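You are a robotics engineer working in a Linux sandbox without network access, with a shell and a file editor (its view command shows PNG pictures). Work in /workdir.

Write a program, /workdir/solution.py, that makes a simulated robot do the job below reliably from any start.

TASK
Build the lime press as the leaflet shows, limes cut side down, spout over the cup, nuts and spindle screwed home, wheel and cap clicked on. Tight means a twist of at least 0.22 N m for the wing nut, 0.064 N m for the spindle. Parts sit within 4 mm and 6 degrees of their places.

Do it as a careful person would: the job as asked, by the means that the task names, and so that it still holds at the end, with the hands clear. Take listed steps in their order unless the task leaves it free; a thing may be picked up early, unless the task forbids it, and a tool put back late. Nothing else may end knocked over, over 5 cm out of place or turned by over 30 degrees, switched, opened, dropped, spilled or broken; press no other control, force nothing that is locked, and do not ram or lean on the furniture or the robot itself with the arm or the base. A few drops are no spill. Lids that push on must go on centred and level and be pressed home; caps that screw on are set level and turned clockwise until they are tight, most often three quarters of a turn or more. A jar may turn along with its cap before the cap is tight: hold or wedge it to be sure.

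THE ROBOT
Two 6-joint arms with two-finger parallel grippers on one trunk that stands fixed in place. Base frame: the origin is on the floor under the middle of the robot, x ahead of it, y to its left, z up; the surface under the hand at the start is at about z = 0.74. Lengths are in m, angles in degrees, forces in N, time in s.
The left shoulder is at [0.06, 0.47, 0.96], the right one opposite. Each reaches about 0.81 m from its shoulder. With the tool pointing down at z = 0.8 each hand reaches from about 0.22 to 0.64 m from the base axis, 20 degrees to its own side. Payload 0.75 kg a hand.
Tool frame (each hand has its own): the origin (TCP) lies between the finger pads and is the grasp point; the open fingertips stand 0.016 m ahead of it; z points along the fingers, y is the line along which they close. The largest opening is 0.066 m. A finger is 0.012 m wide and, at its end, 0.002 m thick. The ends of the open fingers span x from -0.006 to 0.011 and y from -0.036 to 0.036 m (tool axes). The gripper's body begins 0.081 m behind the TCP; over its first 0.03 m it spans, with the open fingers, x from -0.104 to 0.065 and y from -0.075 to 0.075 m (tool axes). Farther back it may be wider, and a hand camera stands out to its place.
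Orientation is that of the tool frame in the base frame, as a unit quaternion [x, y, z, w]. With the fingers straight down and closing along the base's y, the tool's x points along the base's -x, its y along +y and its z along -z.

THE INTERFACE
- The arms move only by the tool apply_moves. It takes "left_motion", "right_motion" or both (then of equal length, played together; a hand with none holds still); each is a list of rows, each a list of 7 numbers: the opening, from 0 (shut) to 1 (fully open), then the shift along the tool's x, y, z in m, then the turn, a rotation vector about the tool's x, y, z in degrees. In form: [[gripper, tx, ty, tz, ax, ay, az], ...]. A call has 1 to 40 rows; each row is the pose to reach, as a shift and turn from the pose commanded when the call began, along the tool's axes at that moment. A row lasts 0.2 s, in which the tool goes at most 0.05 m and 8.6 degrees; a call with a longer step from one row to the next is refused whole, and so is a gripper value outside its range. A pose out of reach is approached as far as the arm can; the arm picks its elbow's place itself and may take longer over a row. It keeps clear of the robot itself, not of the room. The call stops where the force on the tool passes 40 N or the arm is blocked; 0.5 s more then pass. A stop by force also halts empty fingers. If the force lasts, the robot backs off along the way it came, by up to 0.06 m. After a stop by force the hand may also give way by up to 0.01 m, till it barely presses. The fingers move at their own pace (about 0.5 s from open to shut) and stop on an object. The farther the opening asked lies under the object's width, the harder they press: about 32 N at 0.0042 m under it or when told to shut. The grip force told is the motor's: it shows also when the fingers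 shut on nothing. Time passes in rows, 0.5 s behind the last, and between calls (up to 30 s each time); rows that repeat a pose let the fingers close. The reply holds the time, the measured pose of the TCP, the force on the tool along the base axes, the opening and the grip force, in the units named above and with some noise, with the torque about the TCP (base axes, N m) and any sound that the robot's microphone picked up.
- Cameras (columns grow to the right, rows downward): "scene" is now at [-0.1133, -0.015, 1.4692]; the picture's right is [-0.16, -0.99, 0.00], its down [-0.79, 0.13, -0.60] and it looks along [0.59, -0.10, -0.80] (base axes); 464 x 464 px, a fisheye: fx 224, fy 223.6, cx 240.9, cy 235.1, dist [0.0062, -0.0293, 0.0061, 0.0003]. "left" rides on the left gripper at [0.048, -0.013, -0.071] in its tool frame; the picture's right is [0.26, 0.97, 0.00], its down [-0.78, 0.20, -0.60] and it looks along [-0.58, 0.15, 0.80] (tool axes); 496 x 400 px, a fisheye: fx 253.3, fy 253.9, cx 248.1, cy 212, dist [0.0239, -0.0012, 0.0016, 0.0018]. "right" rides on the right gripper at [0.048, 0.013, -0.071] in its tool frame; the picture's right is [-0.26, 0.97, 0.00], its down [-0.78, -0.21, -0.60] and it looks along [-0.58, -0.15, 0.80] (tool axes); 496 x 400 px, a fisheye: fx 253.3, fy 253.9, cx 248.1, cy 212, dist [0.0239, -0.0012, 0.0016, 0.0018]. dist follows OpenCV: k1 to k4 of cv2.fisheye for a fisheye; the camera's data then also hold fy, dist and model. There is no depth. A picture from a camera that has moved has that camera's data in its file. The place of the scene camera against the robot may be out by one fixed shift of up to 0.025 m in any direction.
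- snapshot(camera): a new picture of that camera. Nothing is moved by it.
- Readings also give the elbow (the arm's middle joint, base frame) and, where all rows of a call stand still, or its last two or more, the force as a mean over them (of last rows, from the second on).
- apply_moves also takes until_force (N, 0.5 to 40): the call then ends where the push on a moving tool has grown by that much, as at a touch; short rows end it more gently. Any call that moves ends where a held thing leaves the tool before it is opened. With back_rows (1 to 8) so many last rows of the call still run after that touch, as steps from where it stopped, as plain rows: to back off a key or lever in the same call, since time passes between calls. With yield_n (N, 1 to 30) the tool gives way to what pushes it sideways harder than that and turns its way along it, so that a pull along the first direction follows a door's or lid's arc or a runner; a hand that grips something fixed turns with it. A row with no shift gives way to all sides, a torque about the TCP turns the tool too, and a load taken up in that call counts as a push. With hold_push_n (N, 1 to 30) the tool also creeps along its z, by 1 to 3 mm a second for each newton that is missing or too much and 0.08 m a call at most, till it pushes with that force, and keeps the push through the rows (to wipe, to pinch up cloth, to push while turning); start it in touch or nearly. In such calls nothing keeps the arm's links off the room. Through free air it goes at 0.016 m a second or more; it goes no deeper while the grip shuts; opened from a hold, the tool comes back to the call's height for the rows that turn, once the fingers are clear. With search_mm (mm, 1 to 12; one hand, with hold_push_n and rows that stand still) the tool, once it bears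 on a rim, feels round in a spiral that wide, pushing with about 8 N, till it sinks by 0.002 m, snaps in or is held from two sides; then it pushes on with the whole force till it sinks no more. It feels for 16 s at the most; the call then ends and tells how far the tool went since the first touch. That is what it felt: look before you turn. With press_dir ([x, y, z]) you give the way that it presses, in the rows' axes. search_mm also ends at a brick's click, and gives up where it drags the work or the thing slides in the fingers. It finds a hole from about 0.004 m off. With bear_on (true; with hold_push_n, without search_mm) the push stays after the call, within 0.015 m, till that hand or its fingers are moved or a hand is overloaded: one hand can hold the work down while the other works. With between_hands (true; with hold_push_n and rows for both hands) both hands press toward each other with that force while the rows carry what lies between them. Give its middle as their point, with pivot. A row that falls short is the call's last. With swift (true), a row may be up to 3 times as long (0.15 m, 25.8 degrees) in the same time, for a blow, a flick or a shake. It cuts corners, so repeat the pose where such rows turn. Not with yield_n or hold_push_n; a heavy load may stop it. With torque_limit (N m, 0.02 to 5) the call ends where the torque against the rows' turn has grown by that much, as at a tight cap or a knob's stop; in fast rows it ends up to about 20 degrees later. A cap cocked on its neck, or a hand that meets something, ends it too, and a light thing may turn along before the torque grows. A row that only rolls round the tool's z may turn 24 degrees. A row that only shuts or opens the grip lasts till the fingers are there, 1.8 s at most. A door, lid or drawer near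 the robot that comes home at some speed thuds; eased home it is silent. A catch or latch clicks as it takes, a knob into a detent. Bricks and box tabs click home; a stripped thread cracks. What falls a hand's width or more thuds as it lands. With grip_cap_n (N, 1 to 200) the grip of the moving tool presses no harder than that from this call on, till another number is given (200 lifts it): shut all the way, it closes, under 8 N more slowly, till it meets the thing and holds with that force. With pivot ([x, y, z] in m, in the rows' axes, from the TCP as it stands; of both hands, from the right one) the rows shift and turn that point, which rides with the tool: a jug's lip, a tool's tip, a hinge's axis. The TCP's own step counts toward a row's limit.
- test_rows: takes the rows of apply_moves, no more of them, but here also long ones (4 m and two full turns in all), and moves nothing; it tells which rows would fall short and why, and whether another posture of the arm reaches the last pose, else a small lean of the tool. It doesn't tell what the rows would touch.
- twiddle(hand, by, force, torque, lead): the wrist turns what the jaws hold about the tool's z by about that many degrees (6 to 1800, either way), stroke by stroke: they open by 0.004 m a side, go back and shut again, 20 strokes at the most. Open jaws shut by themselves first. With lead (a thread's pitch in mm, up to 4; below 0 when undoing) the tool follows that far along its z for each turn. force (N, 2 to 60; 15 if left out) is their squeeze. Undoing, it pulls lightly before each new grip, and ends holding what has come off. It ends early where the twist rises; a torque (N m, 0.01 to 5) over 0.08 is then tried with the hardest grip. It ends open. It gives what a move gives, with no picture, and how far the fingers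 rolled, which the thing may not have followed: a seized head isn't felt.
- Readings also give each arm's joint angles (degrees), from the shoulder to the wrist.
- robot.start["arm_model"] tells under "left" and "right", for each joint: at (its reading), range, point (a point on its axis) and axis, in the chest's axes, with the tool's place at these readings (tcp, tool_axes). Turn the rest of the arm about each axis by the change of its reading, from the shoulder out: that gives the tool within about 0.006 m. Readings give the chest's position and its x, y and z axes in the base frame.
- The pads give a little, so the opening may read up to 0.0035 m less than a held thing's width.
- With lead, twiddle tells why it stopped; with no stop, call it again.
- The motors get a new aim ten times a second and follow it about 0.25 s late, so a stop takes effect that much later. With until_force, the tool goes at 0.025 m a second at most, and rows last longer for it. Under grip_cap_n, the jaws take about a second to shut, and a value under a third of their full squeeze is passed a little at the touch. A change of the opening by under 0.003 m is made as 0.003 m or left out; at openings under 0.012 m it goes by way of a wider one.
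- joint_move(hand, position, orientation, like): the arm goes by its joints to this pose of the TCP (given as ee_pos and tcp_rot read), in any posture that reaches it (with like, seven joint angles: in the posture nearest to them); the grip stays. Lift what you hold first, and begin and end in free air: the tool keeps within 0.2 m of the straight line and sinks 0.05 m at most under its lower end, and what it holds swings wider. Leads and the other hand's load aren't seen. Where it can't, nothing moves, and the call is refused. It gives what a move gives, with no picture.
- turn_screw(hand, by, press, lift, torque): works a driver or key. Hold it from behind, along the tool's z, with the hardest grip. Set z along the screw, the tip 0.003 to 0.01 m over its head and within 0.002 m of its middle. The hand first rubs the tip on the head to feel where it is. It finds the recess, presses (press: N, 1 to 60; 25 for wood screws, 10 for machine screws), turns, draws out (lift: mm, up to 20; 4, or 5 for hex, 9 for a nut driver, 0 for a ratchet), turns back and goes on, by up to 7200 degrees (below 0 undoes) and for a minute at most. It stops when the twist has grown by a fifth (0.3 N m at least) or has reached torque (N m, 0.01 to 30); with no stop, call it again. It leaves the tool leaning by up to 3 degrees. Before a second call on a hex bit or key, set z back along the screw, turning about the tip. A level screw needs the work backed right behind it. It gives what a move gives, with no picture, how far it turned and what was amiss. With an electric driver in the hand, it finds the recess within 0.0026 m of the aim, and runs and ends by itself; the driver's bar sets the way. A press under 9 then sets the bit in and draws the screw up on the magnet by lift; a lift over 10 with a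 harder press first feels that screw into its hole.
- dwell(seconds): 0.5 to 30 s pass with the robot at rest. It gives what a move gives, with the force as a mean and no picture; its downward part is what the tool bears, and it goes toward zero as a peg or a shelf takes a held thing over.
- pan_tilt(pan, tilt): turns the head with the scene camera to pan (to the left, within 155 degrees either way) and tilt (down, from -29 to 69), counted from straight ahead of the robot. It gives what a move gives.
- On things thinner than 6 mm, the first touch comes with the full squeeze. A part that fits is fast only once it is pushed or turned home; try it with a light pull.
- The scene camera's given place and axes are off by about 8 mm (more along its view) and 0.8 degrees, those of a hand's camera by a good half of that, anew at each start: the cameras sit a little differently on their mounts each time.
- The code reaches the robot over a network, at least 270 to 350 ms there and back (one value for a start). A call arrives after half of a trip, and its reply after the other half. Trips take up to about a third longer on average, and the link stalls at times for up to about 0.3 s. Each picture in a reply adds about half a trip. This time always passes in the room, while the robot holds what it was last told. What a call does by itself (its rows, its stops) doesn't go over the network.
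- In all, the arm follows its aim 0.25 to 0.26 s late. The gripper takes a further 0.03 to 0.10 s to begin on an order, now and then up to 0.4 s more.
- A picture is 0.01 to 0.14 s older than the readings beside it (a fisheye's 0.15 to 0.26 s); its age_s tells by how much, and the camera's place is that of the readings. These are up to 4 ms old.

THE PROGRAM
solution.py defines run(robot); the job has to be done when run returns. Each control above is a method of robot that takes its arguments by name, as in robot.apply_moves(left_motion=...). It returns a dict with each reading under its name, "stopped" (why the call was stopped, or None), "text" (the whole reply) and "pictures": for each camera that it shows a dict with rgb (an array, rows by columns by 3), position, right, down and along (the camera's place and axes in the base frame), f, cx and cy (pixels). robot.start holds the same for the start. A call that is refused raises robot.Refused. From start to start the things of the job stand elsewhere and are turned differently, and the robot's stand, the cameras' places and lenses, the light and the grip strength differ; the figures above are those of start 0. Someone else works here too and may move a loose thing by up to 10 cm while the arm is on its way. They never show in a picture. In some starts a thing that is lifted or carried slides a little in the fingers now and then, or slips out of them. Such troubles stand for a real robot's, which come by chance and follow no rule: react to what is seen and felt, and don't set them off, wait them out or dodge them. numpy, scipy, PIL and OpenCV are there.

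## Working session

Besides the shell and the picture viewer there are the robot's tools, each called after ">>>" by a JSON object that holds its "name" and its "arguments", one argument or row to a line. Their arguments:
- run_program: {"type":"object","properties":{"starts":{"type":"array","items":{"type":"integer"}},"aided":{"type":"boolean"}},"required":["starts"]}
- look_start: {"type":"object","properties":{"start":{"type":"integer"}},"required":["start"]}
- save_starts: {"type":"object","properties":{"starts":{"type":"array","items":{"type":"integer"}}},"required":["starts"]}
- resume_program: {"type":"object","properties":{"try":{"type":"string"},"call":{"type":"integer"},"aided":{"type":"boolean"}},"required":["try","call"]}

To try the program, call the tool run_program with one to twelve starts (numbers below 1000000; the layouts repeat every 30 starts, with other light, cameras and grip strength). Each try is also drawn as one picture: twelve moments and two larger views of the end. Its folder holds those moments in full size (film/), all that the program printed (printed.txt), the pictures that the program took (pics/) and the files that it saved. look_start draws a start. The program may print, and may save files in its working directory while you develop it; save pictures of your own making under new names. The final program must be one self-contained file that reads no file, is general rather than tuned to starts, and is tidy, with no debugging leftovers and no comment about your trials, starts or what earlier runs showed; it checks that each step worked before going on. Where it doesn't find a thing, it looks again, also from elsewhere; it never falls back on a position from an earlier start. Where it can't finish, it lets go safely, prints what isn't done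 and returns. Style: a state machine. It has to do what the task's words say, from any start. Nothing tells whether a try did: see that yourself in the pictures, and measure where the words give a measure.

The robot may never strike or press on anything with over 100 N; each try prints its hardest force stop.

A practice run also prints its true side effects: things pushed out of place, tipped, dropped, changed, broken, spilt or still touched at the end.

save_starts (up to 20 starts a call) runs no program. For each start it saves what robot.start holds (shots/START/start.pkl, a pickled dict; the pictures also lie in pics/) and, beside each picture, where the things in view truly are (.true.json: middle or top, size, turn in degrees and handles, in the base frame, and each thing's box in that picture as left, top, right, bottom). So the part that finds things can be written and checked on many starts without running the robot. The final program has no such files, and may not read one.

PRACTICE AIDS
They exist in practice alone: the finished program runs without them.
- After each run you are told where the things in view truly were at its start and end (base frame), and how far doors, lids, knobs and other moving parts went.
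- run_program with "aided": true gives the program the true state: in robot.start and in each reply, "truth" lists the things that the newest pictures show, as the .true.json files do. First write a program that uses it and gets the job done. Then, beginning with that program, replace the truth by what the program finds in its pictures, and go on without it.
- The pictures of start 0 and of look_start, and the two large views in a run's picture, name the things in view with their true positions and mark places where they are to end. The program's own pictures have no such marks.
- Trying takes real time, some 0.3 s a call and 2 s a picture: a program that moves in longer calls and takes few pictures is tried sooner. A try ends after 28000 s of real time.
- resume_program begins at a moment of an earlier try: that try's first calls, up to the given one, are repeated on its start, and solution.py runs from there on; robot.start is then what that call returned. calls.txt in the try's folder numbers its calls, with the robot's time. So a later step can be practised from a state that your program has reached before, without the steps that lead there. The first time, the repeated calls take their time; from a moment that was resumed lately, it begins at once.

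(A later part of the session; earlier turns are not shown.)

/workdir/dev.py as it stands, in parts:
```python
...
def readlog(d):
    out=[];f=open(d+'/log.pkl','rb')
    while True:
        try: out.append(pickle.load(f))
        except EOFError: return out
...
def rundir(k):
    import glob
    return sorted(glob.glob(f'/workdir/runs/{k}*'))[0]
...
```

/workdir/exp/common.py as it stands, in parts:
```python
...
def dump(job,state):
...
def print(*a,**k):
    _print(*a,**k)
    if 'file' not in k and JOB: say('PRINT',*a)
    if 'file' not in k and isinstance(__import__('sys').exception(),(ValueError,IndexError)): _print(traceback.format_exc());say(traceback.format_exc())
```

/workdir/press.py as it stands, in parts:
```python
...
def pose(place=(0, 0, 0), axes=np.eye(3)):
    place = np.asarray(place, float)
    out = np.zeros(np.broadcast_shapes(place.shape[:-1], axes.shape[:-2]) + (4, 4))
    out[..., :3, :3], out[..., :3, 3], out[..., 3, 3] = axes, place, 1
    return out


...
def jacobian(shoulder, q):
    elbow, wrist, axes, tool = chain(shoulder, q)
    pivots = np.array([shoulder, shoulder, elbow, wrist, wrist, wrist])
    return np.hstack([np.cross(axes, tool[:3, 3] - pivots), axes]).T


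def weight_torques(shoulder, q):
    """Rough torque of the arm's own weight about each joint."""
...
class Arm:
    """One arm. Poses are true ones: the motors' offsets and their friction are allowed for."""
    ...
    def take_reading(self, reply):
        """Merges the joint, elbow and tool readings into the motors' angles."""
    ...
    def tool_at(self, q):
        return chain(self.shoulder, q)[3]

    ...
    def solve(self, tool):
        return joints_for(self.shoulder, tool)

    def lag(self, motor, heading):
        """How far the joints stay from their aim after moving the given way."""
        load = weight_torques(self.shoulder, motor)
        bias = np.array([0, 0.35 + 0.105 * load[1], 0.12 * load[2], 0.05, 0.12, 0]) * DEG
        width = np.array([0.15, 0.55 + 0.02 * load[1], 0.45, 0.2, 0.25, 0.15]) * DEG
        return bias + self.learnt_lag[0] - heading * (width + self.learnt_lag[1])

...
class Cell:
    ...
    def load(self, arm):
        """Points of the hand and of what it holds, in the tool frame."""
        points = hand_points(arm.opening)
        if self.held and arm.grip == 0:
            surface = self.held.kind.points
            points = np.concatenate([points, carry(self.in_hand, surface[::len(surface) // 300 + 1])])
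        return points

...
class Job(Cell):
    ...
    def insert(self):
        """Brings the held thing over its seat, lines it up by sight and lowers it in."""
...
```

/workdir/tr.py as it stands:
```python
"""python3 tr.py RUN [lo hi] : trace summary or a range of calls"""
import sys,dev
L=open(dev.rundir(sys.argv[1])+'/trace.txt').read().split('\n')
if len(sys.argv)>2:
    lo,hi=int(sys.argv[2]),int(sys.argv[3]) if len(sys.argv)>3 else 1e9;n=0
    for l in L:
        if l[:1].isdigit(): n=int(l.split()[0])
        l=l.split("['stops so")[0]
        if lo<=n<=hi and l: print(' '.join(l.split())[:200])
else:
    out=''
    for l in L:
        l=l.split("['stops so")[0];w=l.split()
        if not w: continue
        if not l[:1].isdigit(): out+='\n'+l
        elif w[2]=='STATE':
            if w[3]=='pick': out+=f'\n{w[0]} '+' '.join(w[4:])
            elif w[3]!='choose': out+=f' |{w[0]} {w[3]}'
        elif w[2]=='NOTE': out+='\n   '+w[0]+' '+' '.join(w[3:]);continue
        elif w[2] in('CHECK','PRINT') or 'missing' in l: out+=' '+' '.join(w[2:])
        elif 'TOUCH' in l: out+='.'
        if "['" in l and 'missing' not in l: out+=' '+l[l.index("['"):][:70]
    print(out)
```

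```bash
cd /workdir && python3 fitview.py 031 1010,1012,1021,1043,1107,1118,1138,1141 wheel 0.13; cp tmp/a.png tmp/b.png; python3 fitview.py 031 1158,1160,1191,1212 wheel 0.09 p; python3 tr.py 031 1395 1416 | cut -c1-150
```

```text
1395 3240s/2973 l 5 [ 470.7 186.3 1002.6] err [-0.3 -1. 3.8] [ 0.3 0.3 -0.1] F [ 2.3 -0.5 3.9] op16.5
1396 3242s/2976 l 1 [470.7 186.3 999.6] err [-0.1 -0.8 0.7] [ 0. 0.2 -0.1] F [12.1 -8.2 3.4] op16.5
1397 3243s/2978 l 1 [470.7 186.3 999.6] err [0. 0.2 0.5] [ 0.1 0.1 -0. ] F [ 7.5 -5.4 0.7] op16.5
1398 3246s/2983 l 5 TOUCH [470.7 186.4 991.1] err [ 0.2 0.2 -7.9] [-0. -0.9 -0. ] F [ 9.3 -6.8 8.1] op16.5
1399 3248s/2986 l 2 [ 471.3 187. 1006.1] err [ 0.1 0.5 -0.6] [-0.1 -0. -0.1] F [-6.4 3.2 -1.7] op16.5
1400 3248s/2987 fit HELD cap [1400] 0.49 [ 0.1 -0.1 0. ] [-0.4 0.9 0. ] 0.1s
1400 3248s/2987 fit base [1357, 1400] 0.52 [ 0.1 -0. -0. ] [ 0. 0. -0.] 0.1s
1400 3248s/2987 fit spindle [1357, 1400] 0.29 [ 0.4 -0.3 0. ] [-0. -0. -0.] 0.1s
1401 3250s/2989 l 3 [ 469.3 188.4 1002.8] err [0.3 1.2 1. ] [-0.1 0.1 0. ] F [12.1 -7.1 2.9] op16.5
1402 3252s/2991 l 2 [469.3 188.4 999.8] err [ 0. -0.8 -0.7] [-0.1 -0. 0.1] F [12.3 -7.2 2. ] op16.5
1403 3253s/2992 l 1 [469.3 188.4 999.8] err [-0.1 0.3 0.6] [-0.1 -0.1 -0.2] F [ 3.2 -3.6 1.4] op16.5
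1404 3255s/2995 l 4 TOUCH [469.2 188.4 991.3] err [ 0.6 -0.4 0.4] [ 0.1 -0. 0.3] F [0.1 0. 3.8] op16.5
1405 3257s/2999 l 1 TOUCH [469.2 188.4 990.3] err [ 0.2 -0.4 0. ] [ 0. -0.1 0.3] F [ 2.8 -1.7 8.9] op16.5
1405 3257s/2999 STATE click left cap seat w18 lean0
1406 3258s/3003 l 3 TOUCH [468.8 188.2 987.3] err [ 0.3 -0.1 -3.5] [ 0.2 -0.4 -0. ] F [10.7 -7.4 4.7] op16.5
1407 3260s/3006 l 3 TOUCH [468.8 188.2 984.3] err [ 0.2 -0.2 -6.1] [ 0.1 -0.8 -0. ] F [ 7.5 -4. 6.4] op16.5
1408 3262s/3010 l 3 TOUCH [468.8 188.2 981.3] err [ 0.6 -0.1 -8. ] [ 0. -1. -0.] F [ 3. -1.5 10.9] op16.5 ['heard: snap']
1410 3265s/3015 l open 24.6 -> 24.5 sq0 moved [-0.4 0. 0.1]
1411 3267s/3016 l 4 [ 468.4 188.3 1024.3] err [ 0.1 -0.4 1.2] [ 0.1 -0.3 0. ] F [-9.4 6.9 -4.9] op24.5
1411 3267s/3016 STATE check left cap seat w18 lean0
1412 3268s/3017 l open 66.0 -> 65.7 sq0 moved [-0.5 0. -0.3]
1414 3272s/3020 l 5 [ 448.8 165. 1028.4] err [-0.3 -1.4 0.1] [0.1 0.3 0.2] F [11.2 -8.2 4.3] op65.7
1415 3272s/3021 fit base [1413, 1415] 0.50 [ 0. -0.2 0.2] [-0. -0. 0.] 0.3s
1415 3272s/3021 fit cap [1413, 1415] 0.48 [1.7 0.5 0.3] [ 0. -0.1 -0. ] 0.2s
1415 3272s/3021 CHECK cap [-1.6 0.5 -0.4] [-0. -0.1 0. ] True
1415 3272s/3021 STATE choose
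1415 3272s/3021 STATE finish
1416 3277s/3024 l 12 [ 300. 400. 1030.] err [-1.1 5.7 -2.5] [-0.4 -0.5 0.2] F [ 5.2 -1.1 2. ] op65.7
1416 3277s/3024 STATE report
1416 3277s/3024 PRINT the press is built the wheel may not be quite home
1416 3277s/3024 PRINT clock 3276.7 calls 1416 cpu 207 real 3024
```

View /workdir/tmp/b.png

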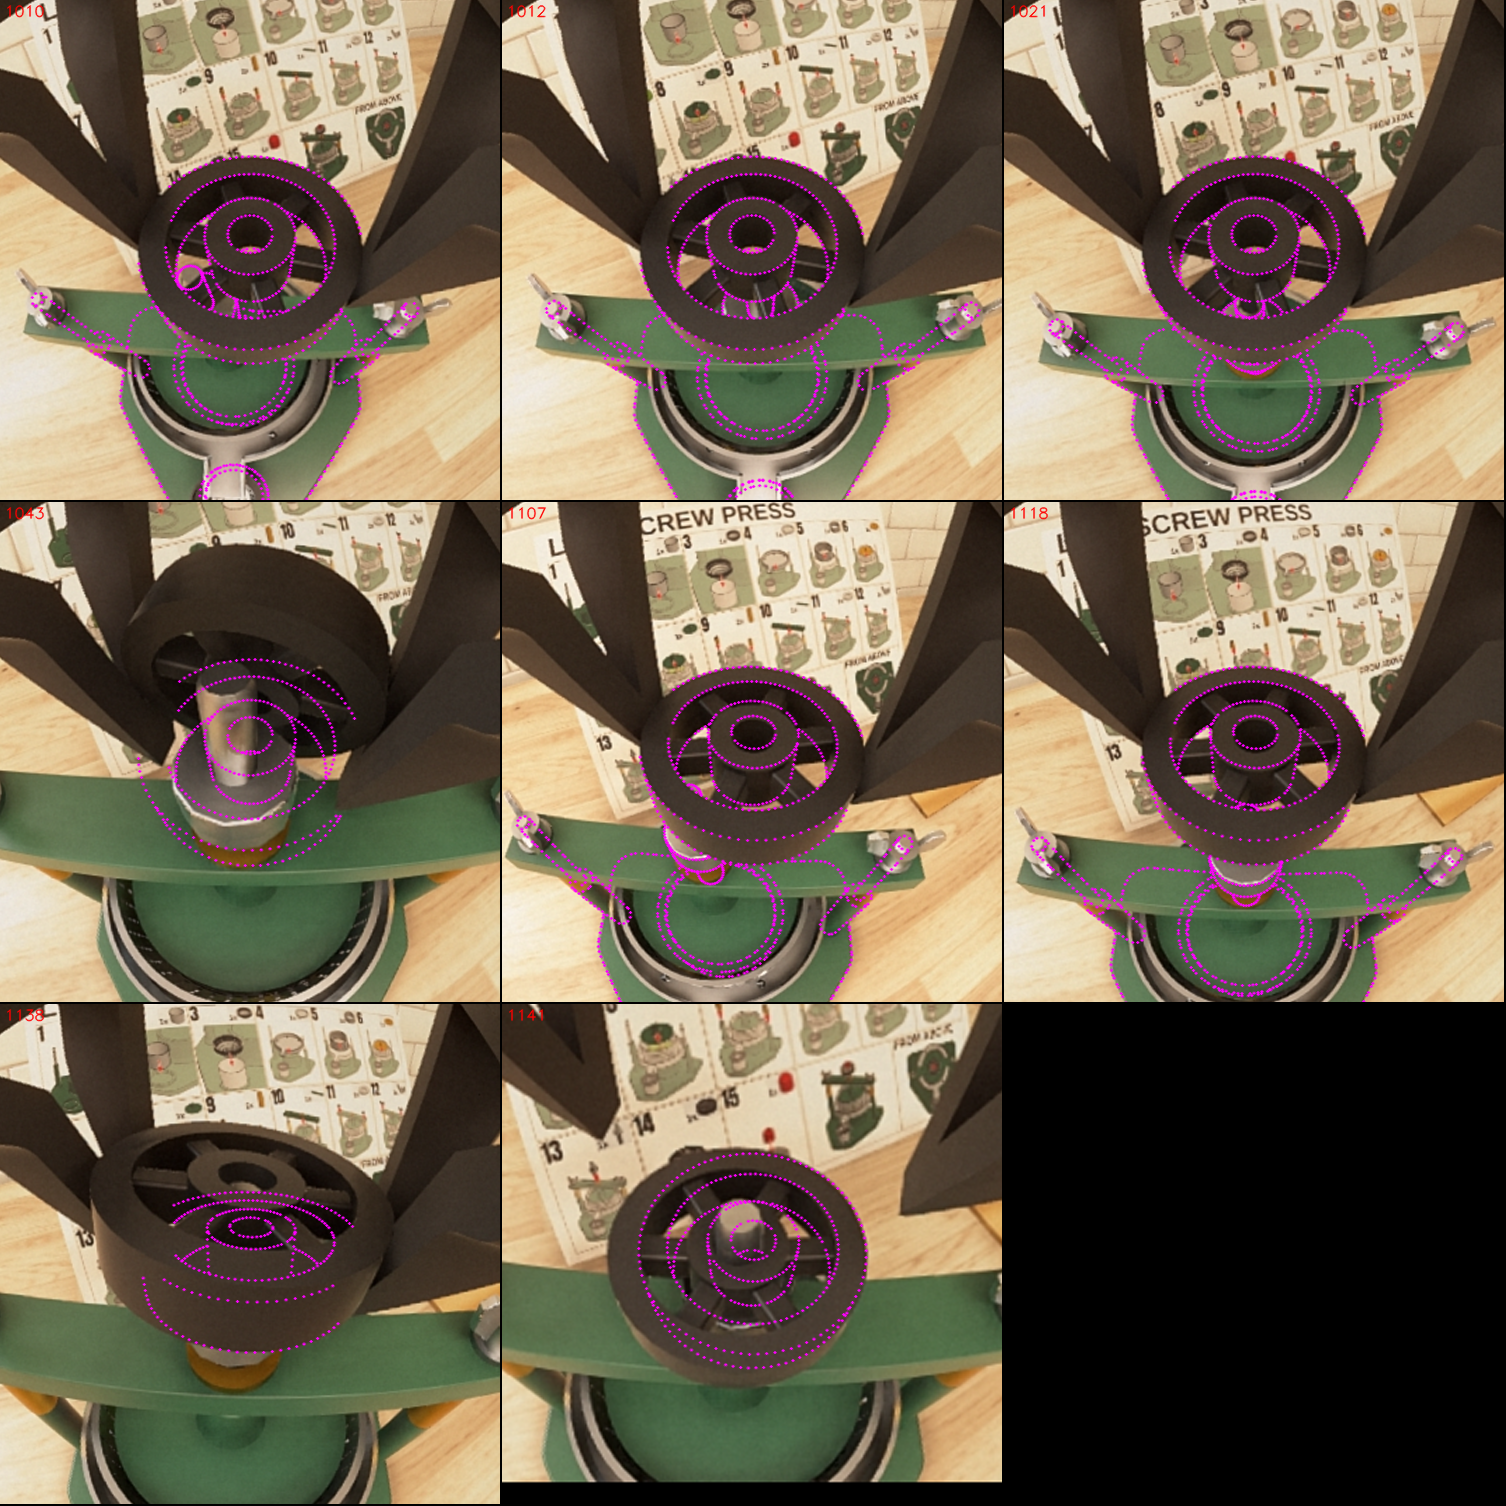

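View /workdir/tmp/a.png

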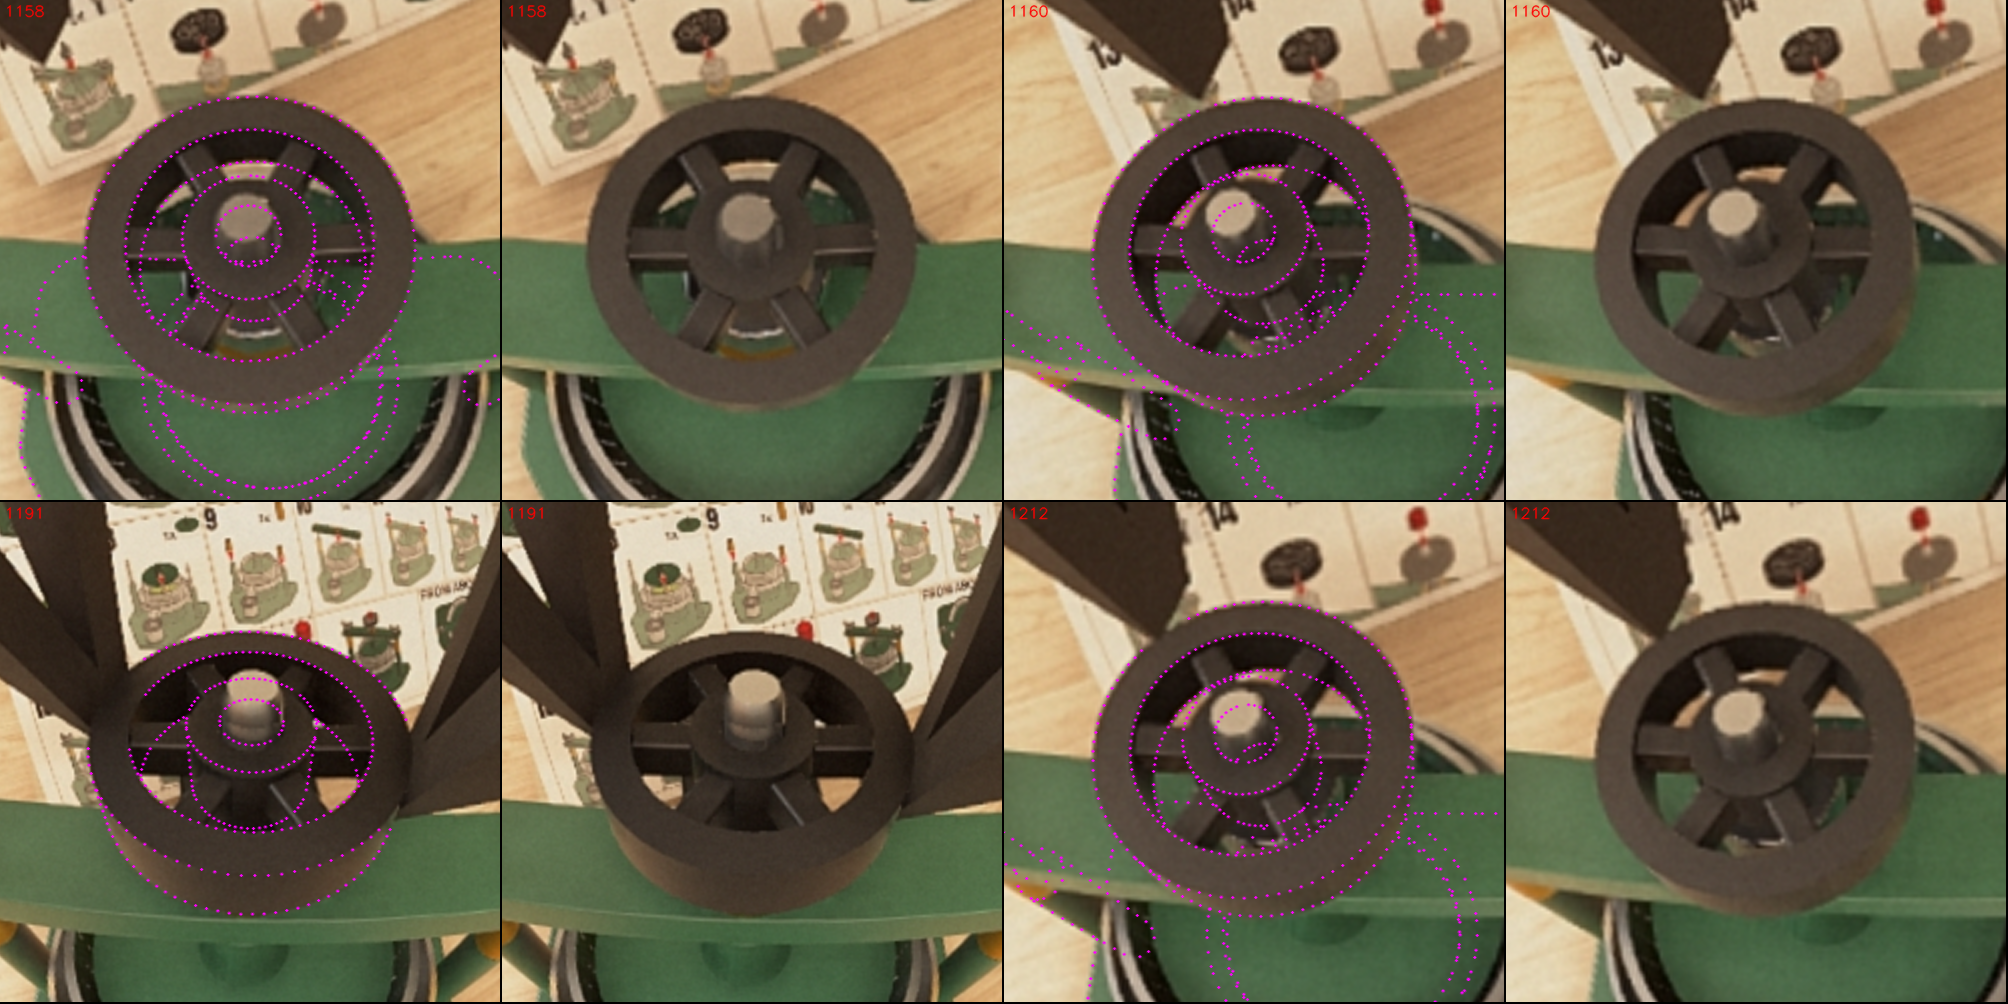

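```bash
cd /workdir && python3 fitview.py 031 996,1012,1079,1109 wheel 0.075 p; python3 tr.py 031 1073 1090 | grep fit; python3 tr.py 029 | tail -12
```

```text
1076 2669s/2290 fit wheel [1076] 0.51 [ 0.1 -0.5 -0.5] [ 0. 0. -0.] 0.1s
1078 2672s/2292 fit wheel [1076, 1078] 0.51 [ 0.1 0.1 -0.2] [-0. 0. 0.] 0.1s
1085 2686s/2304 fit HELD wheel [1085] 0.46 [ 0.5 0.2 -0.2] [ 0.5 0.3 -0.3] 0.1s
1090 2695s/2311 fit wheel [1090] 0.52 [ 0.1 2.8 -0.2] [ 0.4 0.1 -0.2] 0.0s
   1164 looked h211.1 q6=-3.1 Fz11.2 op53.0......... ['heard: snap']..
   1176 pushed False h210.1 q6=-2.7 Fz26.1 op53.0.
   1180 free h210.5 q6=-2.5 Fz-5.1 op64.3...........
   1196 pressed False h210.5 q6=-2.8 Fz24.0 op12.9
   1202 end h210.0 q6=0.6 Fz2.8 op66.0
1202 right cap stage w18 lean0. |1212 put_down.
1219 left cap seat w18 lean0. |1229 insert.... ['heard: snap'] |1240 click
   1241 looked h231.8 q6=-3.3 Fz11.9 op16.7 ['heard: snap']............
   1254 pushed False h230.5 q6=-3.8 Fz25.3 op15.6.
   1258 free h231.9 q6=-4.0 Fz-4.1 op25.8...........
   1275 pressed False h231.9 q6=-3.8 Fz13.2 op0.0
   1281 end h230.6 q6=-0.8 Fz-1.9 op66.0 |1281 finish |1282 report PRINT the press is built PRINT clock 2596.0 calls 1282 cpu 11 real 336
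```

View /workdir/tmp/a.png

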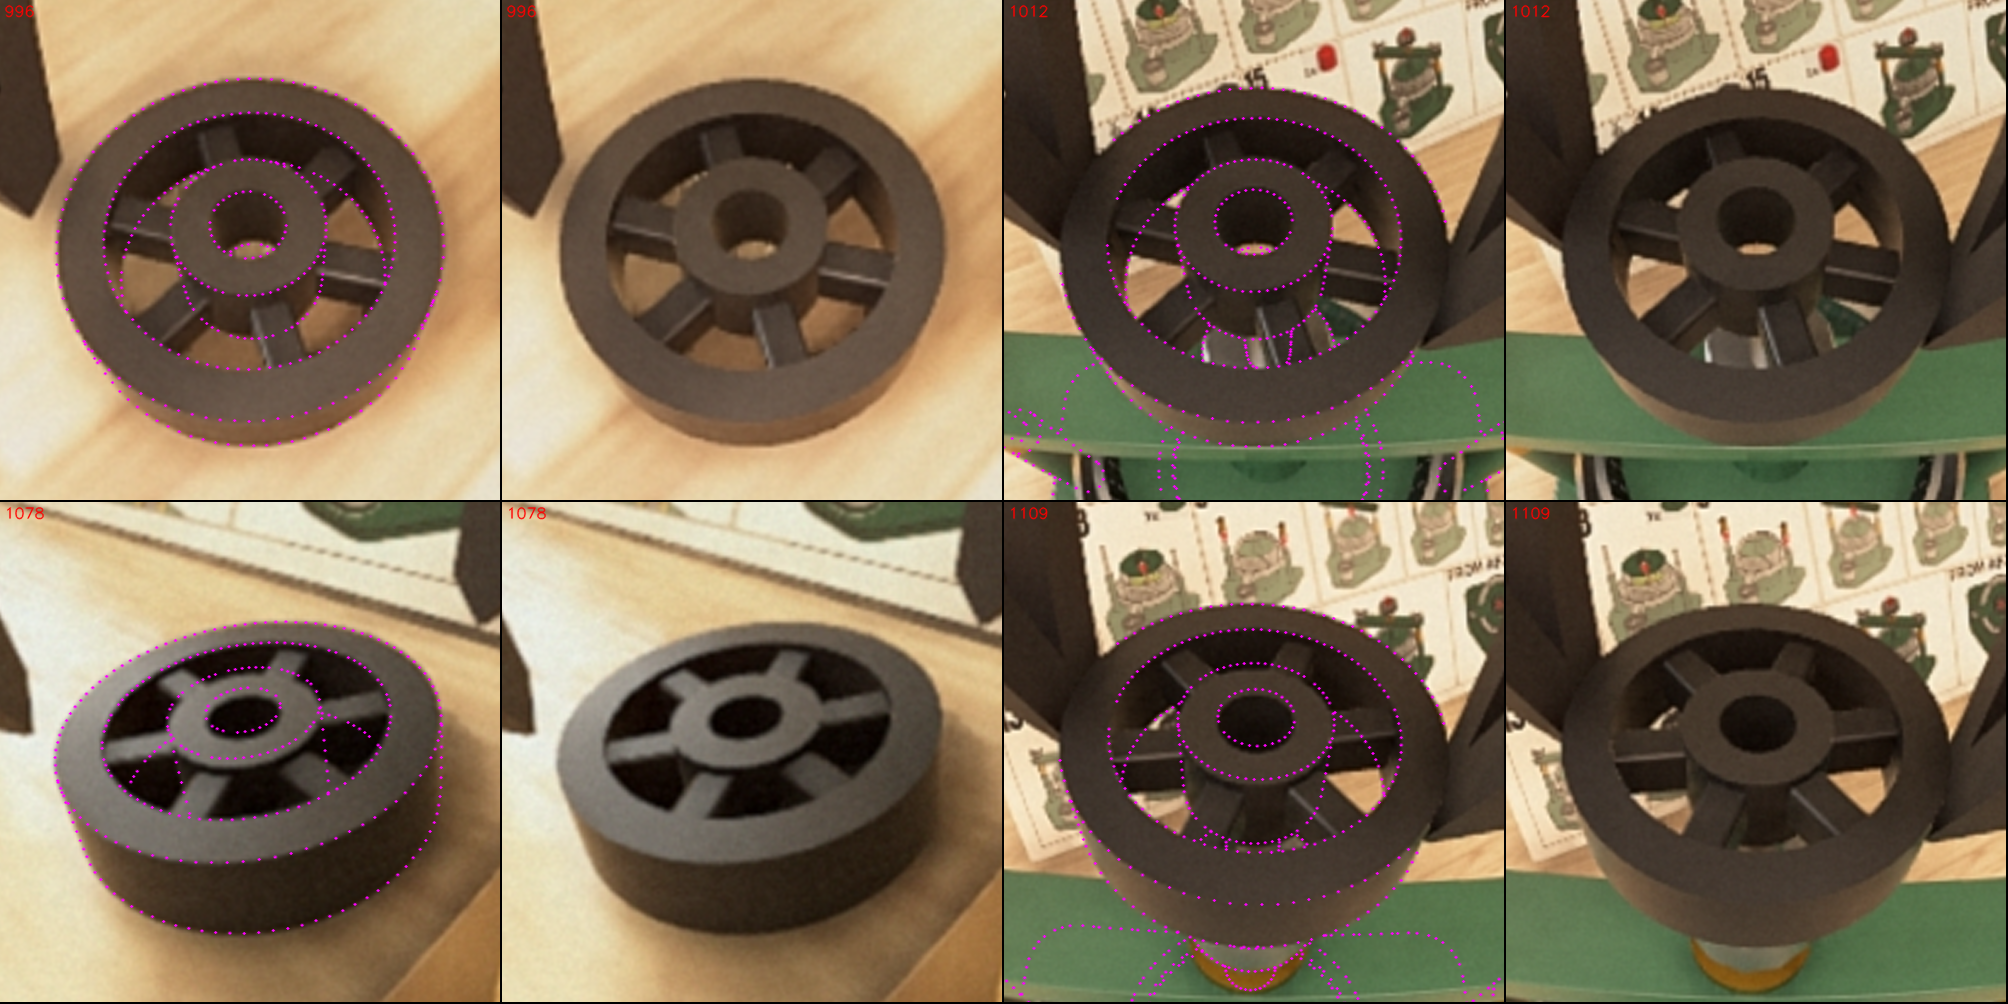

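```bash
cd /workdir && cat > lagdata.py <<'E'
"""lag samples of a run: (n, side, motor, aim, previous motor, rows, force, opening)"""
import sys,glob,pickle,numpy as np,dev,press as P
from scipy.spatial.transform import Rotation as Rot
class R0: pass
def samples(run):
    d=dev.rundir(run);L=dev.readlog(d);s0=pickle.load(open('/workdir/shots/0/start.pkl','rb'));r=R0();r.start=s0
    A={h:P.Arm(r,h) for h in('left','right')};cmd={h:None for h in A};out=[];prev={}
    for n,name,kw,rep in L:
        if 'clock' not in rep: continue
        for h,a in A.items():
            a.take_reading(rep)
            if name=='joint_move' and kw['hand']==h: cmd[h]=P.pose(np.array(kw['position']),Rot.from_quat(kw['orientation']).as_matrix())
            rows=kw.get(h+'_motion')
            if rows is not None and cmd[h] is not None:
                rows=np.array(rows);T=cmd[h]@P.pose(rows[:,1:4],Rot.from_rotvec(rows[:,4:],degrees=True).as_matrix());a0=a.solve(cmd[h]);cmd[h]=T[-1]
                if rep['stopped']: cmd[h]=a.tool_at(a.motor-a.lag(a.motor,np.zeros(6)));lost=True
                else: out.append(dict(n=n,h=h,m=a.motor.copy(),aims=np.vstack([a0,a.solve(T)]),m0=prev[h],F=a.force,M=np.array(rep[h+'_moment']),op=a.opening,clock=rep['clock'],load=P.weight_torques(a.shoulder,a.motor),J=P.jacobian(a.shoulder,a.motor)))
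            prev[h]=a.motor.copy()
    return out
if __name__=='__main__':
    import matplotlib
E
python3 -c "import matplotlib" ; python3 - <<'E'
import lagdata,numpy as np,pickle,glob,dev
np.set_printoptions(precision=2,suppress=True,linewidth=200)
S=lagdata.samples('031');D=np.pi/180
for s in S:
    if s['h']=='left' and (993<=s['n']<=1022 or 918<=s['n']<=930 or 1105<=s['n']<=1123):
        tau=s['J'].T@np.r_[s['F'],s['M']]
        print(s['n'],len(s['aims'])-1,'q',np.round(s['m'][:3]/D,0),'moved',((s['m']-s['m0'])/D)[:5],'aim-m',((s['aims'][-1]-s['m'])/D)[:5],'tau',tau[:5])
E
```

```text
918 23 q [-34.  21.  66.] moved [ -1.07  17.24 -35.99   9.56  56.23] aim-m [ 0.02 -2.    0.1  -0.18 -0.22] tau [-0.06 -0.47 -3.36  0.04 -2.47]
920 7 q [-34.  28.  59.] moved [-0.44  6.18 -6.91 -0.64  0.96] aim-m [-0.01 -2.1   0.22 -0.1  -0.25] tau [ 0.3  -0.68 -3.37  0.2  -2.6 ]
922 3 q [-34.  27.  60.] moved [-0.1  -0.05  1.03  0.54 -0.78] aim-m [-0.13 -2.37  0.67  0.06 -0.75] tau [-0.37 -0.7  -3.48 -0.24 -2.65]
923 11 q [-34.  28.  67.] moved [-0.    0.35  7.38 -0.12 -7.51] aim-m [-0.09 -0.83  0.6  -0.   -0.58] tau [-0.02 -0.87 -0.73  0.07 -0.01]
924 2 q [-34.  28.  67.] moved [-0.03 -0.18  0.08 -0.02  0.14] aim-m [ 0.01 -2.5   0.58 -0.19 -0.22] tau [ 0.37 -0.13 -3.15  0.11 -2.8 ]
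925 4 q [-34.  27.  68.] moved [ 0.07 -0.17  0.66 -0.27 -0.88] aim-m [ 0.01 -2.29  0.6  -0.11 -0.48] tau [-0.15 -0.49 -2.89  0.03 -2.1 ]
926 2 q [-34.  27.  68.] moved [ 0.03 -0.04  0.06 -0.03  0.17] aim-m [-0.02 -2.26  0.54 -0.08 -0.65] tau [-0.53 -0.19 -1.06 -0.23 -0.89]
927 19 q [-35.  27.  69.] moved [-0.19 -0.36  0.99 -0.21 -0.75] aim-m [ 0.16 -1.84 -0.07  0.13 -0.34] tau [ 0.04 -0.21 -0.78 -0.03 -0.81]
928 14 q [-34.  27.  69.] moved [ 0.18 -0.07 -0.01  0.04 -0.08] aim-m [-0.02 -1.76 -0.06  0.08 -0.27] tau [-0.25  0.68 -0.81 -0.   -1.07]
930 3 q [-34.  27.  67.] moved [ 0.13 -0.01 -1.49 -0.61  0.69] aim-m [ 0.12 -1.82 -0.39 -0.23  0.06] tau [0.1  1.88 2.01 0.17 0.57]
993 30 q [-60.  44.  73.] moved [-44.92  65.09 -43.81  -1.29 -20.6 ] aim-m [-0.26 -1.    0.83  0.1  -0.76] tau [ 0.08 -1.12 -0.87  0.08 -0.09]
995 6 q [-63.  45.  75.] moved [-3.57  1.19  1.09  0.4  -2.28] aim-m [ 0.07 -0.61 -0.02  0.21 -0.2 ] tau [ 0.06 -1.2  -0.21  0.02  0.42]
997 4 q [-63.  46.  74.] moved [ 0.11  0.6  -0.5   0.3  -0.01] aim-m [ 0.12 -0.54 -0.72  0.13 -0.22] tau [-0.22  0.92  3.01 -0.14  2.06]
998 3 q [-63.  46.  74.] moved [ 0.22  0.06  0.02  0.01 -0.33] aim-m [ 0.07 -0.39 -0.95  0.26  0.28] tau [ 0.07 -0.3   1.82  0.08  1.43]
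999 3 q [-63.  46.  74.] moved [-0.02  0.28 -0.3   0.18  0.31] aim-m [ 0.17 -0.46 -0.86  0.21  0.18] tau [-0.32  0.84  3.02 -0.14  1.87]
1000 3 q [-63.  46.  73.] moved [ 0.22  0.17 -0.26  0.02  0.08] aim-m [ 0.04 -0.47 -0.81  0.27  0.28] tau [ 0.13  0.67  3.09 -0.03  2.02]
1001 5 q [-63.  48.  73.] moved [ 0.01  1.64 -0.3   0.1  -1.6 ] aim-m [ 0.02 -0.41 -0.59  0.19 -0.21] tau [-0.19  0.27  1.67 -0.12  1.36]
1002 2 q [-63.  48.  73.] moved [ 0.02  0.17 -0.07  0.08  0.2 ] aim-m [ 0.01 -0.51 -0.72  0.15  0.19] tau [0.41 0.21 1.64 0.02 1.14]
1003 2 q [-63.  48.  73.] moved [-0.    0.03 -0.04 -0.01  0.01] aim-m [ 0.01 -0.52 -0.79  0.09  0.23] tau [0.22 0.35 1.51 0.06 1.02]
1004 2 q [-63.  48.  73.] moved [ 0.    0.01 -0.01  0.   -0.02] aim-m [ 0.02 -0.53 -0.8   0.07  0.29] tau [-0.16 -0.5  -0.1  -0.08  0.18]
1005 2 q [-63.  48.  73.] moved [0. 0. 0. 0. 0.] aim-m [ 0.02 -0.53 -0.82  0.04  0.34] tau [-0.22  0.12  1.36 -0.05  0.95]
1006 4 q [-63.  49.  73.] moved [-0.01  0.6  -0.35  0.02  0.02] aim-m [ 0.02 -0.69 -0.49 -0.04 -0.61] tau [0.02 0.64 2.7  0.06 1.95]
1007 2 q [-63.  49.  73.] moved [ 0.01  0.05 -0.06 -0.21 -0.49] aim-m [ 0.01 -0.73 -0.43  0.17 -0.12] tau [0.11 0.25 1.77 0.06 1.27]
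1008 4 q [-63.  46.  73.] moved [-0.03 -2.9   0.05 -0.4   3.31] aim-m [ 0.11 -2.31 -0.63  0.01 -0.17] tau [ 0.03  2.55  0.93  0.11 -0.44]
1009 24 q [-37.  29.  57.] moved [ 25.65 -17.33 -15.36   1.46  33.76] aim-m [-0.06 -2.2  -0.05  0.13 -0.28] tau [ 0.17 -0.91 -3.59  0.02 -2.71]
1011 8 q [-34.  29.  61.] moved [ 3.23 -0.08  3.23 -0.74 -4.06] aim-m [ 0.13 -1.8  -0.23 -0.1  -0.23] tau [ 0.46 -0.55 -3.02  0.24 -2.3 ]
1013 3 q [-34.  29.  61.] moved [-0.   -0.1   0.14 -0.22 -0.39] aim-m [-0.03 -1.66  0.12  0.08 -0.6 ] tau [ 0.07 -0.37 -1.37  0.14 -0.95]
1014 4 q [-34.  29.  61.] moved [ 0.01  0.03  0.55 -0.03 -0.69] aim-m [-0.12 -1.77  0.35  0.28 -0.7 ] tau [ 0.24 -0.62 -2.45  0.01 -1.71]
1015 3 q [-34.  28.  62.] moved [-0.2  -0.04  0.44  0.57 -0.42] aim-m [-0.   -1.81  0.1   0.05 -0.5 ] tau [-0.06 -0.09 -2.4  -0.15 -1.97]
1016 3 q [-34.  28.  62.] moved [-0.   -0.04  0.22 -0.36 -0.26] aim-m [-0.02 -1.85 -0.05 -0.21 -0.37] tau [-0.28 -0.86 -3.05 -0.09 -2.1 ]
1017 2 q [-34.  28.  62.] moved [-0.   -0.02  0.03 -0.   -0.01] aim-m [-0.03 -1.88 -0.07 -0.26 -0.41] tau [ 0.48 -0.81 -3.01  0.21 -2.12]
1018 2 q [-34.  28.  62.] moved [-0.   -0.04  0.   -0.17 -0.35] aim-m [-0.04 -1.89 -0.18 -0.14 -0.11] tau [ 0.09  0.9  -1.28  0.09 -1.66]
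1019 6 q [-34.  28.  63.] moved [-0.   -0.6   1.26 -0.06 -1.22] aim-m [-0.05 -1.29  0.24  0.09 -0.43] tau [ 0.38 -3.13 -4.26  0.04 -1.93]
1020 5 q [-34.  28.  60.] moved [-0.01 -0.06 -3.4  -0.01  3.01] aim-m [-0.03 -0.88 -0.9   0.09  0.24] tau [0.1  1.36 2.8  0.09 1.66]
1022 8 q [-34.  29.  61.] moved [ 0.04  1.17  1.62  0.22 -1.08] aim-m [-0.07 -0.05 -0.04  0.14 -0.21] tau [ 0.5  -4.97 -4.06  0.13 -0.75]
1105 4 q [-58.  49.  66.] moved [-0.05 -3.18  0.02 -0.48  2.41] aim-m [ 0.18 -2.37 -0.57 -0.08  0.36] tau [-0.27  1.39 -1.06  0.01 -1.57]
1106 22 q [-37.  19.  72.] moved [ 21.66 -29.61   5.81  -9.57  19.62] aim-m [-0.03 -1.77 -0.47 -0.28 -0.11] tau [-0.04 -0.19 -3.1   0.05 -2.35]
1108 9 q [-33.  22.  72.] moved [ 3.42  2.42  0.89 -1.45 -2.44] aim-m [ 0.19 -0.65  0.09  0.02 -0.37] tau [-0.15 -1.23 -1.07  0.01 -0.11]
1110 3 q [-33.  21.  73.] moved [ 0.01 -0.5   0.57 -0.02 -0.74] aim-m [-0.02 -2.39  0.29 -0.03 -0.5 ] tau [ 0.24 -0.12 -3.34 -0.05 -2.5 ]
1111 3 q [-33.  21.  74.] moved [-0.   -0.29  0.83 -0.01 -0.78] aim-m [-0.09 -2.27  0.14 -0.03 -0.48] tau [-0.14 -0.33 -3.23 -0.04 -2.29]
1112 2 q [-33.  21.  74.] moved [-0.04 -0.05  0.06 -0.01 -0.05] aim-m [-0.12 -2.33  0.23  0.05 -0.58] tau [ 0.37 -0.37 -2.98  0.1  -2.06]
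1113 2 q [-33.  21.  74.] moved [-0.02 -0.36  0.35  0.02 -0.33] aim-m [-0.15 -2.07  0.02  0.15 -0.39] tau [-0.05  0.05 -3.17 -0.06 -2.42]
1114 2 q [-34.  21.  75.] moved [-0.09 -0.05  0.3   0.03 -0.39] aim-m [-0.12 -1.3  -0.25  0.16 -0.03] tau [ 0.03  0.43  0.66 -0.04  0.13]
1115 2 q [-34.  21.  73.] moved [-0.04  0.77 -1.2   0.01  0.94] aim-m [-0.13 -0.63 -0.79 -0.    0.13] tau [0.07 1.06 3.2  0.17 1.93]
1116 7 q [-34.  20.  75.] moved [-0.01 -1.11  1.86 -0.01 -2.16] aim-m [-0.09 -1.62  0.53 -0.11 -0.36] tau [ 0.14 -2.43 -4.38 -0.   -2.18]
1117 5 q [-34.  20.  72.] moved [-0.02 -0.06 -3.08 -0.01  3.42] aim-m [-0.05 -1.83 -0.47  0.03 -0.13] tau [-0.04  1.49  1.76  0.04  0.58]
1119 8 q [-34.  21.  74.] moved [-0.22  0.76  1.9   0.29 -1.75] aim-m [ 0.19 -0.4   0.06 -0.22 -0.16] tau [ 0.42 -3.52 -2.77 -0.03 -0.35]
1120 2 q [-33.  21.  74.] moved [ 0.33 -0.22  0.26 -0.36 -0.11] aim-m [ 0.18 -2.24  0.21 -0.1  -0.44] tau [ 0.15  0.28 -2.62  0.06 -2.2 ]
1121 2 q [-33.  21.  74.] moved [-0.02 -0.08  0.07  0.12  0.01] aim-m [-0.03 -2.2   0.19  0.24 -0.49] tau [ 0.32 -0.16 -3.01 -0.03 -2.23]
1122 2 q [-34.  21.  74.] moved [-0.13 -0.1   0.04  0.05  0.  ] aim-m [ 0.03 -2.1   0.16 -0.2  -0.5 ] tau [ 0.56 -0.2  -3.43  0.06 -2.55]
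1123 7 q [-33.  21.  76.] moved [ 0.13  0.08  1.5  -0.2  -2.02] aim-m [ 0.04  0.03  0.03 -0.04 -0.05] tau [ 0.13 -3.92 -2.73 -0.06 -0.31]Traceback (most recent call last):
  File "<string>", line 1, in <module>
    import matplotlib
ModuleNotFoundError: No module named 'matplotlib'
```

```bash
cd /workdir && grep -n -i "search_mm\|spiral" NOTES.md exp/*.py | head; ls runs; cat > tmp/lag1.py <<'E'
import sys;sys.path.insert(0,'/workdir')
import lagdata,numpy as np,pickle,glob,dev,re
np.set_printoptions(precision=2,suppress=True,linewidth=200);D=np.pi/180
def free(run):
    out=set()
    for l in open(dev.rundir(run)+'/trace.txt'):
        w=l.split()
        if len(w)>4 and w[2] in 'lr' and w[3].isdigit() and 'TOUCH' not in l and 'stopped' not in l: out.add(int(w[0]))
    return out
for run in sys.argv[1:]:
    S=lagdata.samples(run);Fr=free(run);pickle.dump((S,Fr),open(f'/workdir/tmp/lag{run}.pkl','wb'))
    for h in('left','right'):
        for j in range(5):
            X=[];y=[];slow=[]
            for s in S:
                if s['h']!=h or s['n'] not in Fr or s['F'][2]>8 or s['n']>640 and h=='left': continue
                d=np.diff(s['aims'][:,j]);d=d[np.abs(d)>1e-7]
                if len(d)<2 or len(d)>12 or not((d[1:]>0).all() or (d[1:]<0).all()): continue
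                sg=np.sign(d[-1]);mv=(s['m']-s['m0'])[j]*sg
                if mv<0.15*D: continue
                X.append([1,sg,s['load'][j]-{1:6,2:2.5}.get(j,0),sg*abs(d[-1])/D]);y.append((s['m']-s['aims'][-1])[j]/D)
            X=np.array(X);y=np.array(y);c=np.linalg.lstsq(X,y,rcond=None)[0]
            print(run,h,j,len(y),'bias,-width,load,speed',c,'rms',np.std(y-X@c).round(2),'load range',X[:,2].min().round(1),X[:,2].max().round(1))
E
python3 tmp/lag1.py 030 031
```

```text
003_start0
004_start0
005_start14
006_start14
007_start0
007_start14
008_start0
009_start0
010_start0
011_start1
011_start10
011_start11
011_start12
011_start2
011_start3
011_start4
011_start5
011_start6
011_start7
011_start8
011_start9
012_start13
012_start15
012_start16
012_start17
012_start18
012_start19
012_start20
012_start21
012_start22
012_start23
012_start24
012_start25
013_start26
013_start27
013_start28
013_start29
014_start0
015_start0
016_start0
017_start0
018_start0
019_start0
020_start0
021_start0
022_start0
023_start0
024_start0
025_start0
026_start0
027_start0
028_start0
029_start0
030_start33
031_start47
mock
030 left 0 38 bias,-width,load,speed [ 0.   -0.11  0.   -0.01] rms 0.11 load range 0.0 0.0
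030 left 1 77 bias,-width,load,speed [ 1.14 -0.83  0.17  0.07] rms 0.17 load range -3.6 1.7
030 left 2 76 bias,-width,load,speed [ 0.35 -0.31  0.16 -0.03] rms 0.19 load range -0.9 0.9
030 left 3 49 bias,-width,load,speed [ 0.   -0.09  1.23  0.01] rms 0.23 load range -0.2 0.2
030 left 4 92 bias,-width,load,speed [ 0.09 -0.15  0.88  0.02] rms 0.2 load range -0.3 0.3
030 right 0 13 bias,-width,load,speed [ 0.   -0.09  0.   -0.07] rms 0.1 load range 0.0 0.0
030 right 1 24 bias,-width,load,speed [ 1.11 -0.77  0.12 -0.01] rms 0.13 load range -3.6 1.6
030 right 2 22 bias,-width,load,speed [ 0.35 -0.38  0.15 -0.04] rms 0.18 load range -1.0 0.9
030 right 3 18 bias,-width,load,speed [ 0.04  0.    0.53 -0.12] rms 0.12 load range -0.2 0.2
030 right 4 27 bias,-width,load,speed [ 0.1  -0.22 -0.25  0.  ] rms 0.21 load range -0.2 0.3
031 left 0 44 bias,-width,load,speed [-0.07 -0.01  0.   -0.03] rms 0.13 load range 0.0 0.0
031 left 1 106 bias,-width,load,speed [ 1.11 -0.79  0.19 -0.  ] rms 0.23 load range -3.8 2.4
031 left 2 96 bias,-width,load,speed [ 0.32 -0.31  0.14 -0.04] rms 0.22 load range -1.0 0.9
031 left 3 63 bias,-width,load,speed [ 0.07 -0.07  1.38 -0.06] rms 0.18 load range -0.2 0.2
031 left 4 111 bias,-width,load,speed [ 0.06 -0.2   0.02 -0.02] rms 0.21 load range -0.3 0.3
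031 right 0 30 bias,-width,load,speed [-0.02 -0.12  0.    0.03] rms 0.18 load range 0.0 0.0
031 right 1 92 bias,-width,load,speed [ 1.2  -0.95  0.21  0.19] rms 0.34 load range -3.6 2.3
031 right 2 65 bias,-width,load,speed [ 0.23 -0.27  0.03 -0.07] rms 0.47 load range -1.1 0.9
031 right 3 55 bias,-width,load,speed [ 0.18 -0.11  1.68 -0.05] rms 0.37 load range -0.3 0.2
031 right 4 82 bias,-width,load,speed [ 0.24 -0.17  1.49 -0.05] rms 0.39 load range -0.3 0.3
```

```bash
cd /workdir && cat > tmp/lag2.py <<'E'
import sys;sys.path.insert(0,'/workdir')
import numpy as np,pickle
np.set_printoptions(precision=2,suppress=True,linewidth=200);D=np.pi/180
B={0:(0,0),1:(.04,.18),2:(-.04,.15),3:(0,1.2),4:(0,.9)}
for j in (0,1,2,3,4):
    R=[]
    for run in('030','031'):
        S,Fr=pickle.load(open(f'/workdir/tmp/lag{run}.pkl','rb'))
        for s in S:
            if s['n'] not in Fr or s['F'][2]>8 or s['n']>(640 if s['h']=='left' else 515): continue
            a=s['aims'][:,j];d=np.diff(a);k=np.flatnonzero(np.abs(d)>1e-7)
            if len(k)<1: continue
            sg=np.sign(d[k[-1]]);mv=(s['m']-s['m0'])[j]*sg/D
            if len(k)>1 and not (d[k[1:]]*sg>0).all(): continue
            lag=((s['aims'][-1]-s['m'])[j]/D+B[j][0]+B[j][1]*s['load'][j])*sg
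            R.append((mv,mv/len(k),len(d)-1-k[-1],lag,sg,s['load'][j]))
    R=np.array(R);print('joint',j)
    for lo,hi in((-9,-.03),(-.03,.03),(.03,.1),(.1,.2),(.2,.4),(.4,.8),(.8,1.6),(1.6,4),(4,200)):
        out=''
        for sg in(1,-1):
            m=(R[:,0]>lo)&(R[:,0]<=hi)&(R[:,4]==sg)&(R[:,2]>0)
            out+=f'   sg{sg} n{m.sum():3d} '+(f'lag {np.median(R[m,3]):5.2f} sd {R[m,3].std():.2f}' if m.sum()>2 else ' '*17)
        print(f' moved {lo}..{hi}'.ljust(22),out)
E
python3 tmp/lag2.py
```

```text
joint 0
 moved -9..-0.03          sg1 n 12 lag  0.08 sd 0.09   sg-1 n 11 lag  0.02 sd 0.71
 moved -0.03..0.03        sg1 n 33 lag  0.14 sd 0.09   sg-1 n 67 lag  0.05 sd 0.12
 moved 0.03..0.1          sg1 n 18 lag  0.15 sd 0.10   sg-1 n 28 lag  0.09 sd 0.10
 moved 0.1..0.2           sg1 n  8 lag  0.11 sd 0.09   sg-1 n 12 lag  0.06 sd 0.10
 moved 0.2..0.4           sg1 n  6 lag  0.13 sd 0.14   sg-1 n 11 lag  0.12 sd 0.13
 moved 0.4..0.8           sg1 n  2                     sg-1 n  5 lag  0.17 sd 0.09
 moved 0.8..1.6           sg1 n  6 lag  0.13 sd 0.07   sg-1 n  2                  
 moved 1.6..4             sg1 n 18 lag  0.10 sd 0.09   sg-1 n 16 lag  0.10 sd 0.18
 moved 4..200             sg1 n 60 lag  0.14 sd 0.14   sg-1 n 40 lag  0.06 sd 0.12
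joint 1
 moved -9..-0.03          sg1 n  9 lag -0.60 sd 0.65   sg-1 n  4 lag  0.05 sd 0.56
 moved -0.03..0.03        sg1 n 11 lag  0.78 sd 0.47   sg-1 n 12 lag  0.64 sd 0.58
 moved 0.03..0.1          sg1 n  3 lag  0.63 sd 0.08   sg-1 n  5 lag  0.68 sd 0.07
 moved 0.1..0.2           sg1 n 10 lag  0.79 sd 0.20   sg-1 n  1                  
 moved 0.2..0.4           sg1 n 17 lag  0.78 sd 0.11   sg-1 n  2                  
 moved 0.4..0.8           sg1 n 27 lag  0.76 sd 0.11   sg-1 n  3 lag  0.61 sd 0.08
 moved 0.8..1.6           sg1 n 15 lag  0.70 sd 0.17   sg-1 n  5 lag  0.97 sd 0.10
 moved 1.6..4             sg1 n 63 lag  0.74 sd 0.16   sg-1 n 27 lag  0.75 sd 0.14
 moved 4..200             sg1 n 67 lag  0.75 sd 0.24   sg-1 n 54 lag  0.60 sd 0.25
joint 2
 moved -9..-0.03          sg1 n  3 lag  0.17 sd 0.26   sg-1 n 11 lag  0.35 sd 0.47
 moved -0.03..0.03        sg1 n 11 lag  0.28 sd 0.18   sg-1 n  3 lag  0.20 sd 0.07
 moved 0.03..0.1          sg1 n 13 lag  0.39 sd 0.13   sg-1 n  2                  
 moved 0.1..0.2           sg1 n 11 lag  0.46 sd 0.16   sg-1 n  5 lag  0.37 sd 0.11
 moved 0.2..0.4           sg1 n 24 lag  0.33 sd 0.17   sg-1 n  8 lag  0.30 sd 0.09
 moved 0.4..0.8           sg1 n 29 lag  0.29 sd 0.14   sg-1 n 13 lag  0.25 sd 0.23
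 moved 0.8..1.6           sg1 n 21 lag  0.34 sd 0.14   sg-1 n 14 lag  0.24 sd 0.14
 moved 1.6..4             sg1 n  9 lag  0.36 sd 0.22   sg-1 n 14 lag  0.28 sd 0.23
 moved 4..200             sg1 n 79 lag  0.39 sd 0.24   sg-1 n 42 lag  0.40 sd 0.24
joint 3
 moved -9..-0.03          sg1 n 12 lag  0.15 sd 0.12   sg-1 n  9 lag  0.15 sd 0.31
 moved -0.03..0.03        sg1 n 29 lag  0.12 sd 0.12   sg-1 n 29 lag  0.15 sd 0.16
 moved 0.03..0.1          sg1 n 17 lag  0.13 sd 0.13   sg-1 n 13 lag  0.14 sd 0.14
 moved 0.1..0.2           sg1 n 18 lag  0.09 sd 0.15   sg-1 n 15 lag  0.05 sd 0.19
 moved 0.2..0.4           sg1 n 20 lag  0.01 sd 0.11   sg-1 n 24 lag  0.08 sd 0.17
 moved 0.4..0.8           sg1 n 15 lag -0.02 sd 0.15   sg-1 n 18 lag  0.07 sd 0.11
 moved 0.8..1.6           sg1 n  8 lag -0.04 sd 0.39   sg-1 n 12 lag  0.16 sd 0.27
 moved 1.6..4             sg1 n 13 lag -0.03 sd 0.20   sg-1 n 11 lag  0.12 sd 0.14
 moved 4..200             sg1 n 45 lag  0.11 sd 0.18   sg-1 n 39 lag  0.10 sd 0.21
joint 4
 moved -9..-0.03          sg1 n  1                     sg-1 n  3 lag  0.02 sd 0.14
 moved -0.03..0.03        sg1 n  3 lag  0.06 sd 0.11   sg-1 n  4 lag  0.56 sd 0.07
 moved 0.03..0.1          sg1 n  0                     sg-1 n  4 lag  0.37 sd 0.09
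 moved 0.1..0.2           sg1 n  0                     sg-1 n  3 lag  0.33 sd 0.11
 moved 0.2..0.4           sg1 n  6 lag  0.02 sd 0.05   sg-1 n 20 lag  0.30 sd 0.19
 moved 0.4..0.8           sg1 n  4 lag -0.11 sd 0.17   sg-1 n 38 lag  0.18 sd 0.19
 moved 0.8..1.6           sg1 n  2                     sg-1 n 29 lag  0.24 sd 0.21
 moved 1.6..4             sg1 n  6 lag  0.20 sd 0.31   sg-1 n 58 lag  0.27 sd 0.21
 moved 4..200             sg1 n 60 lag  0.11 sd 0.20   sg-1 n 84 lag  0.19 sd 0.24
```

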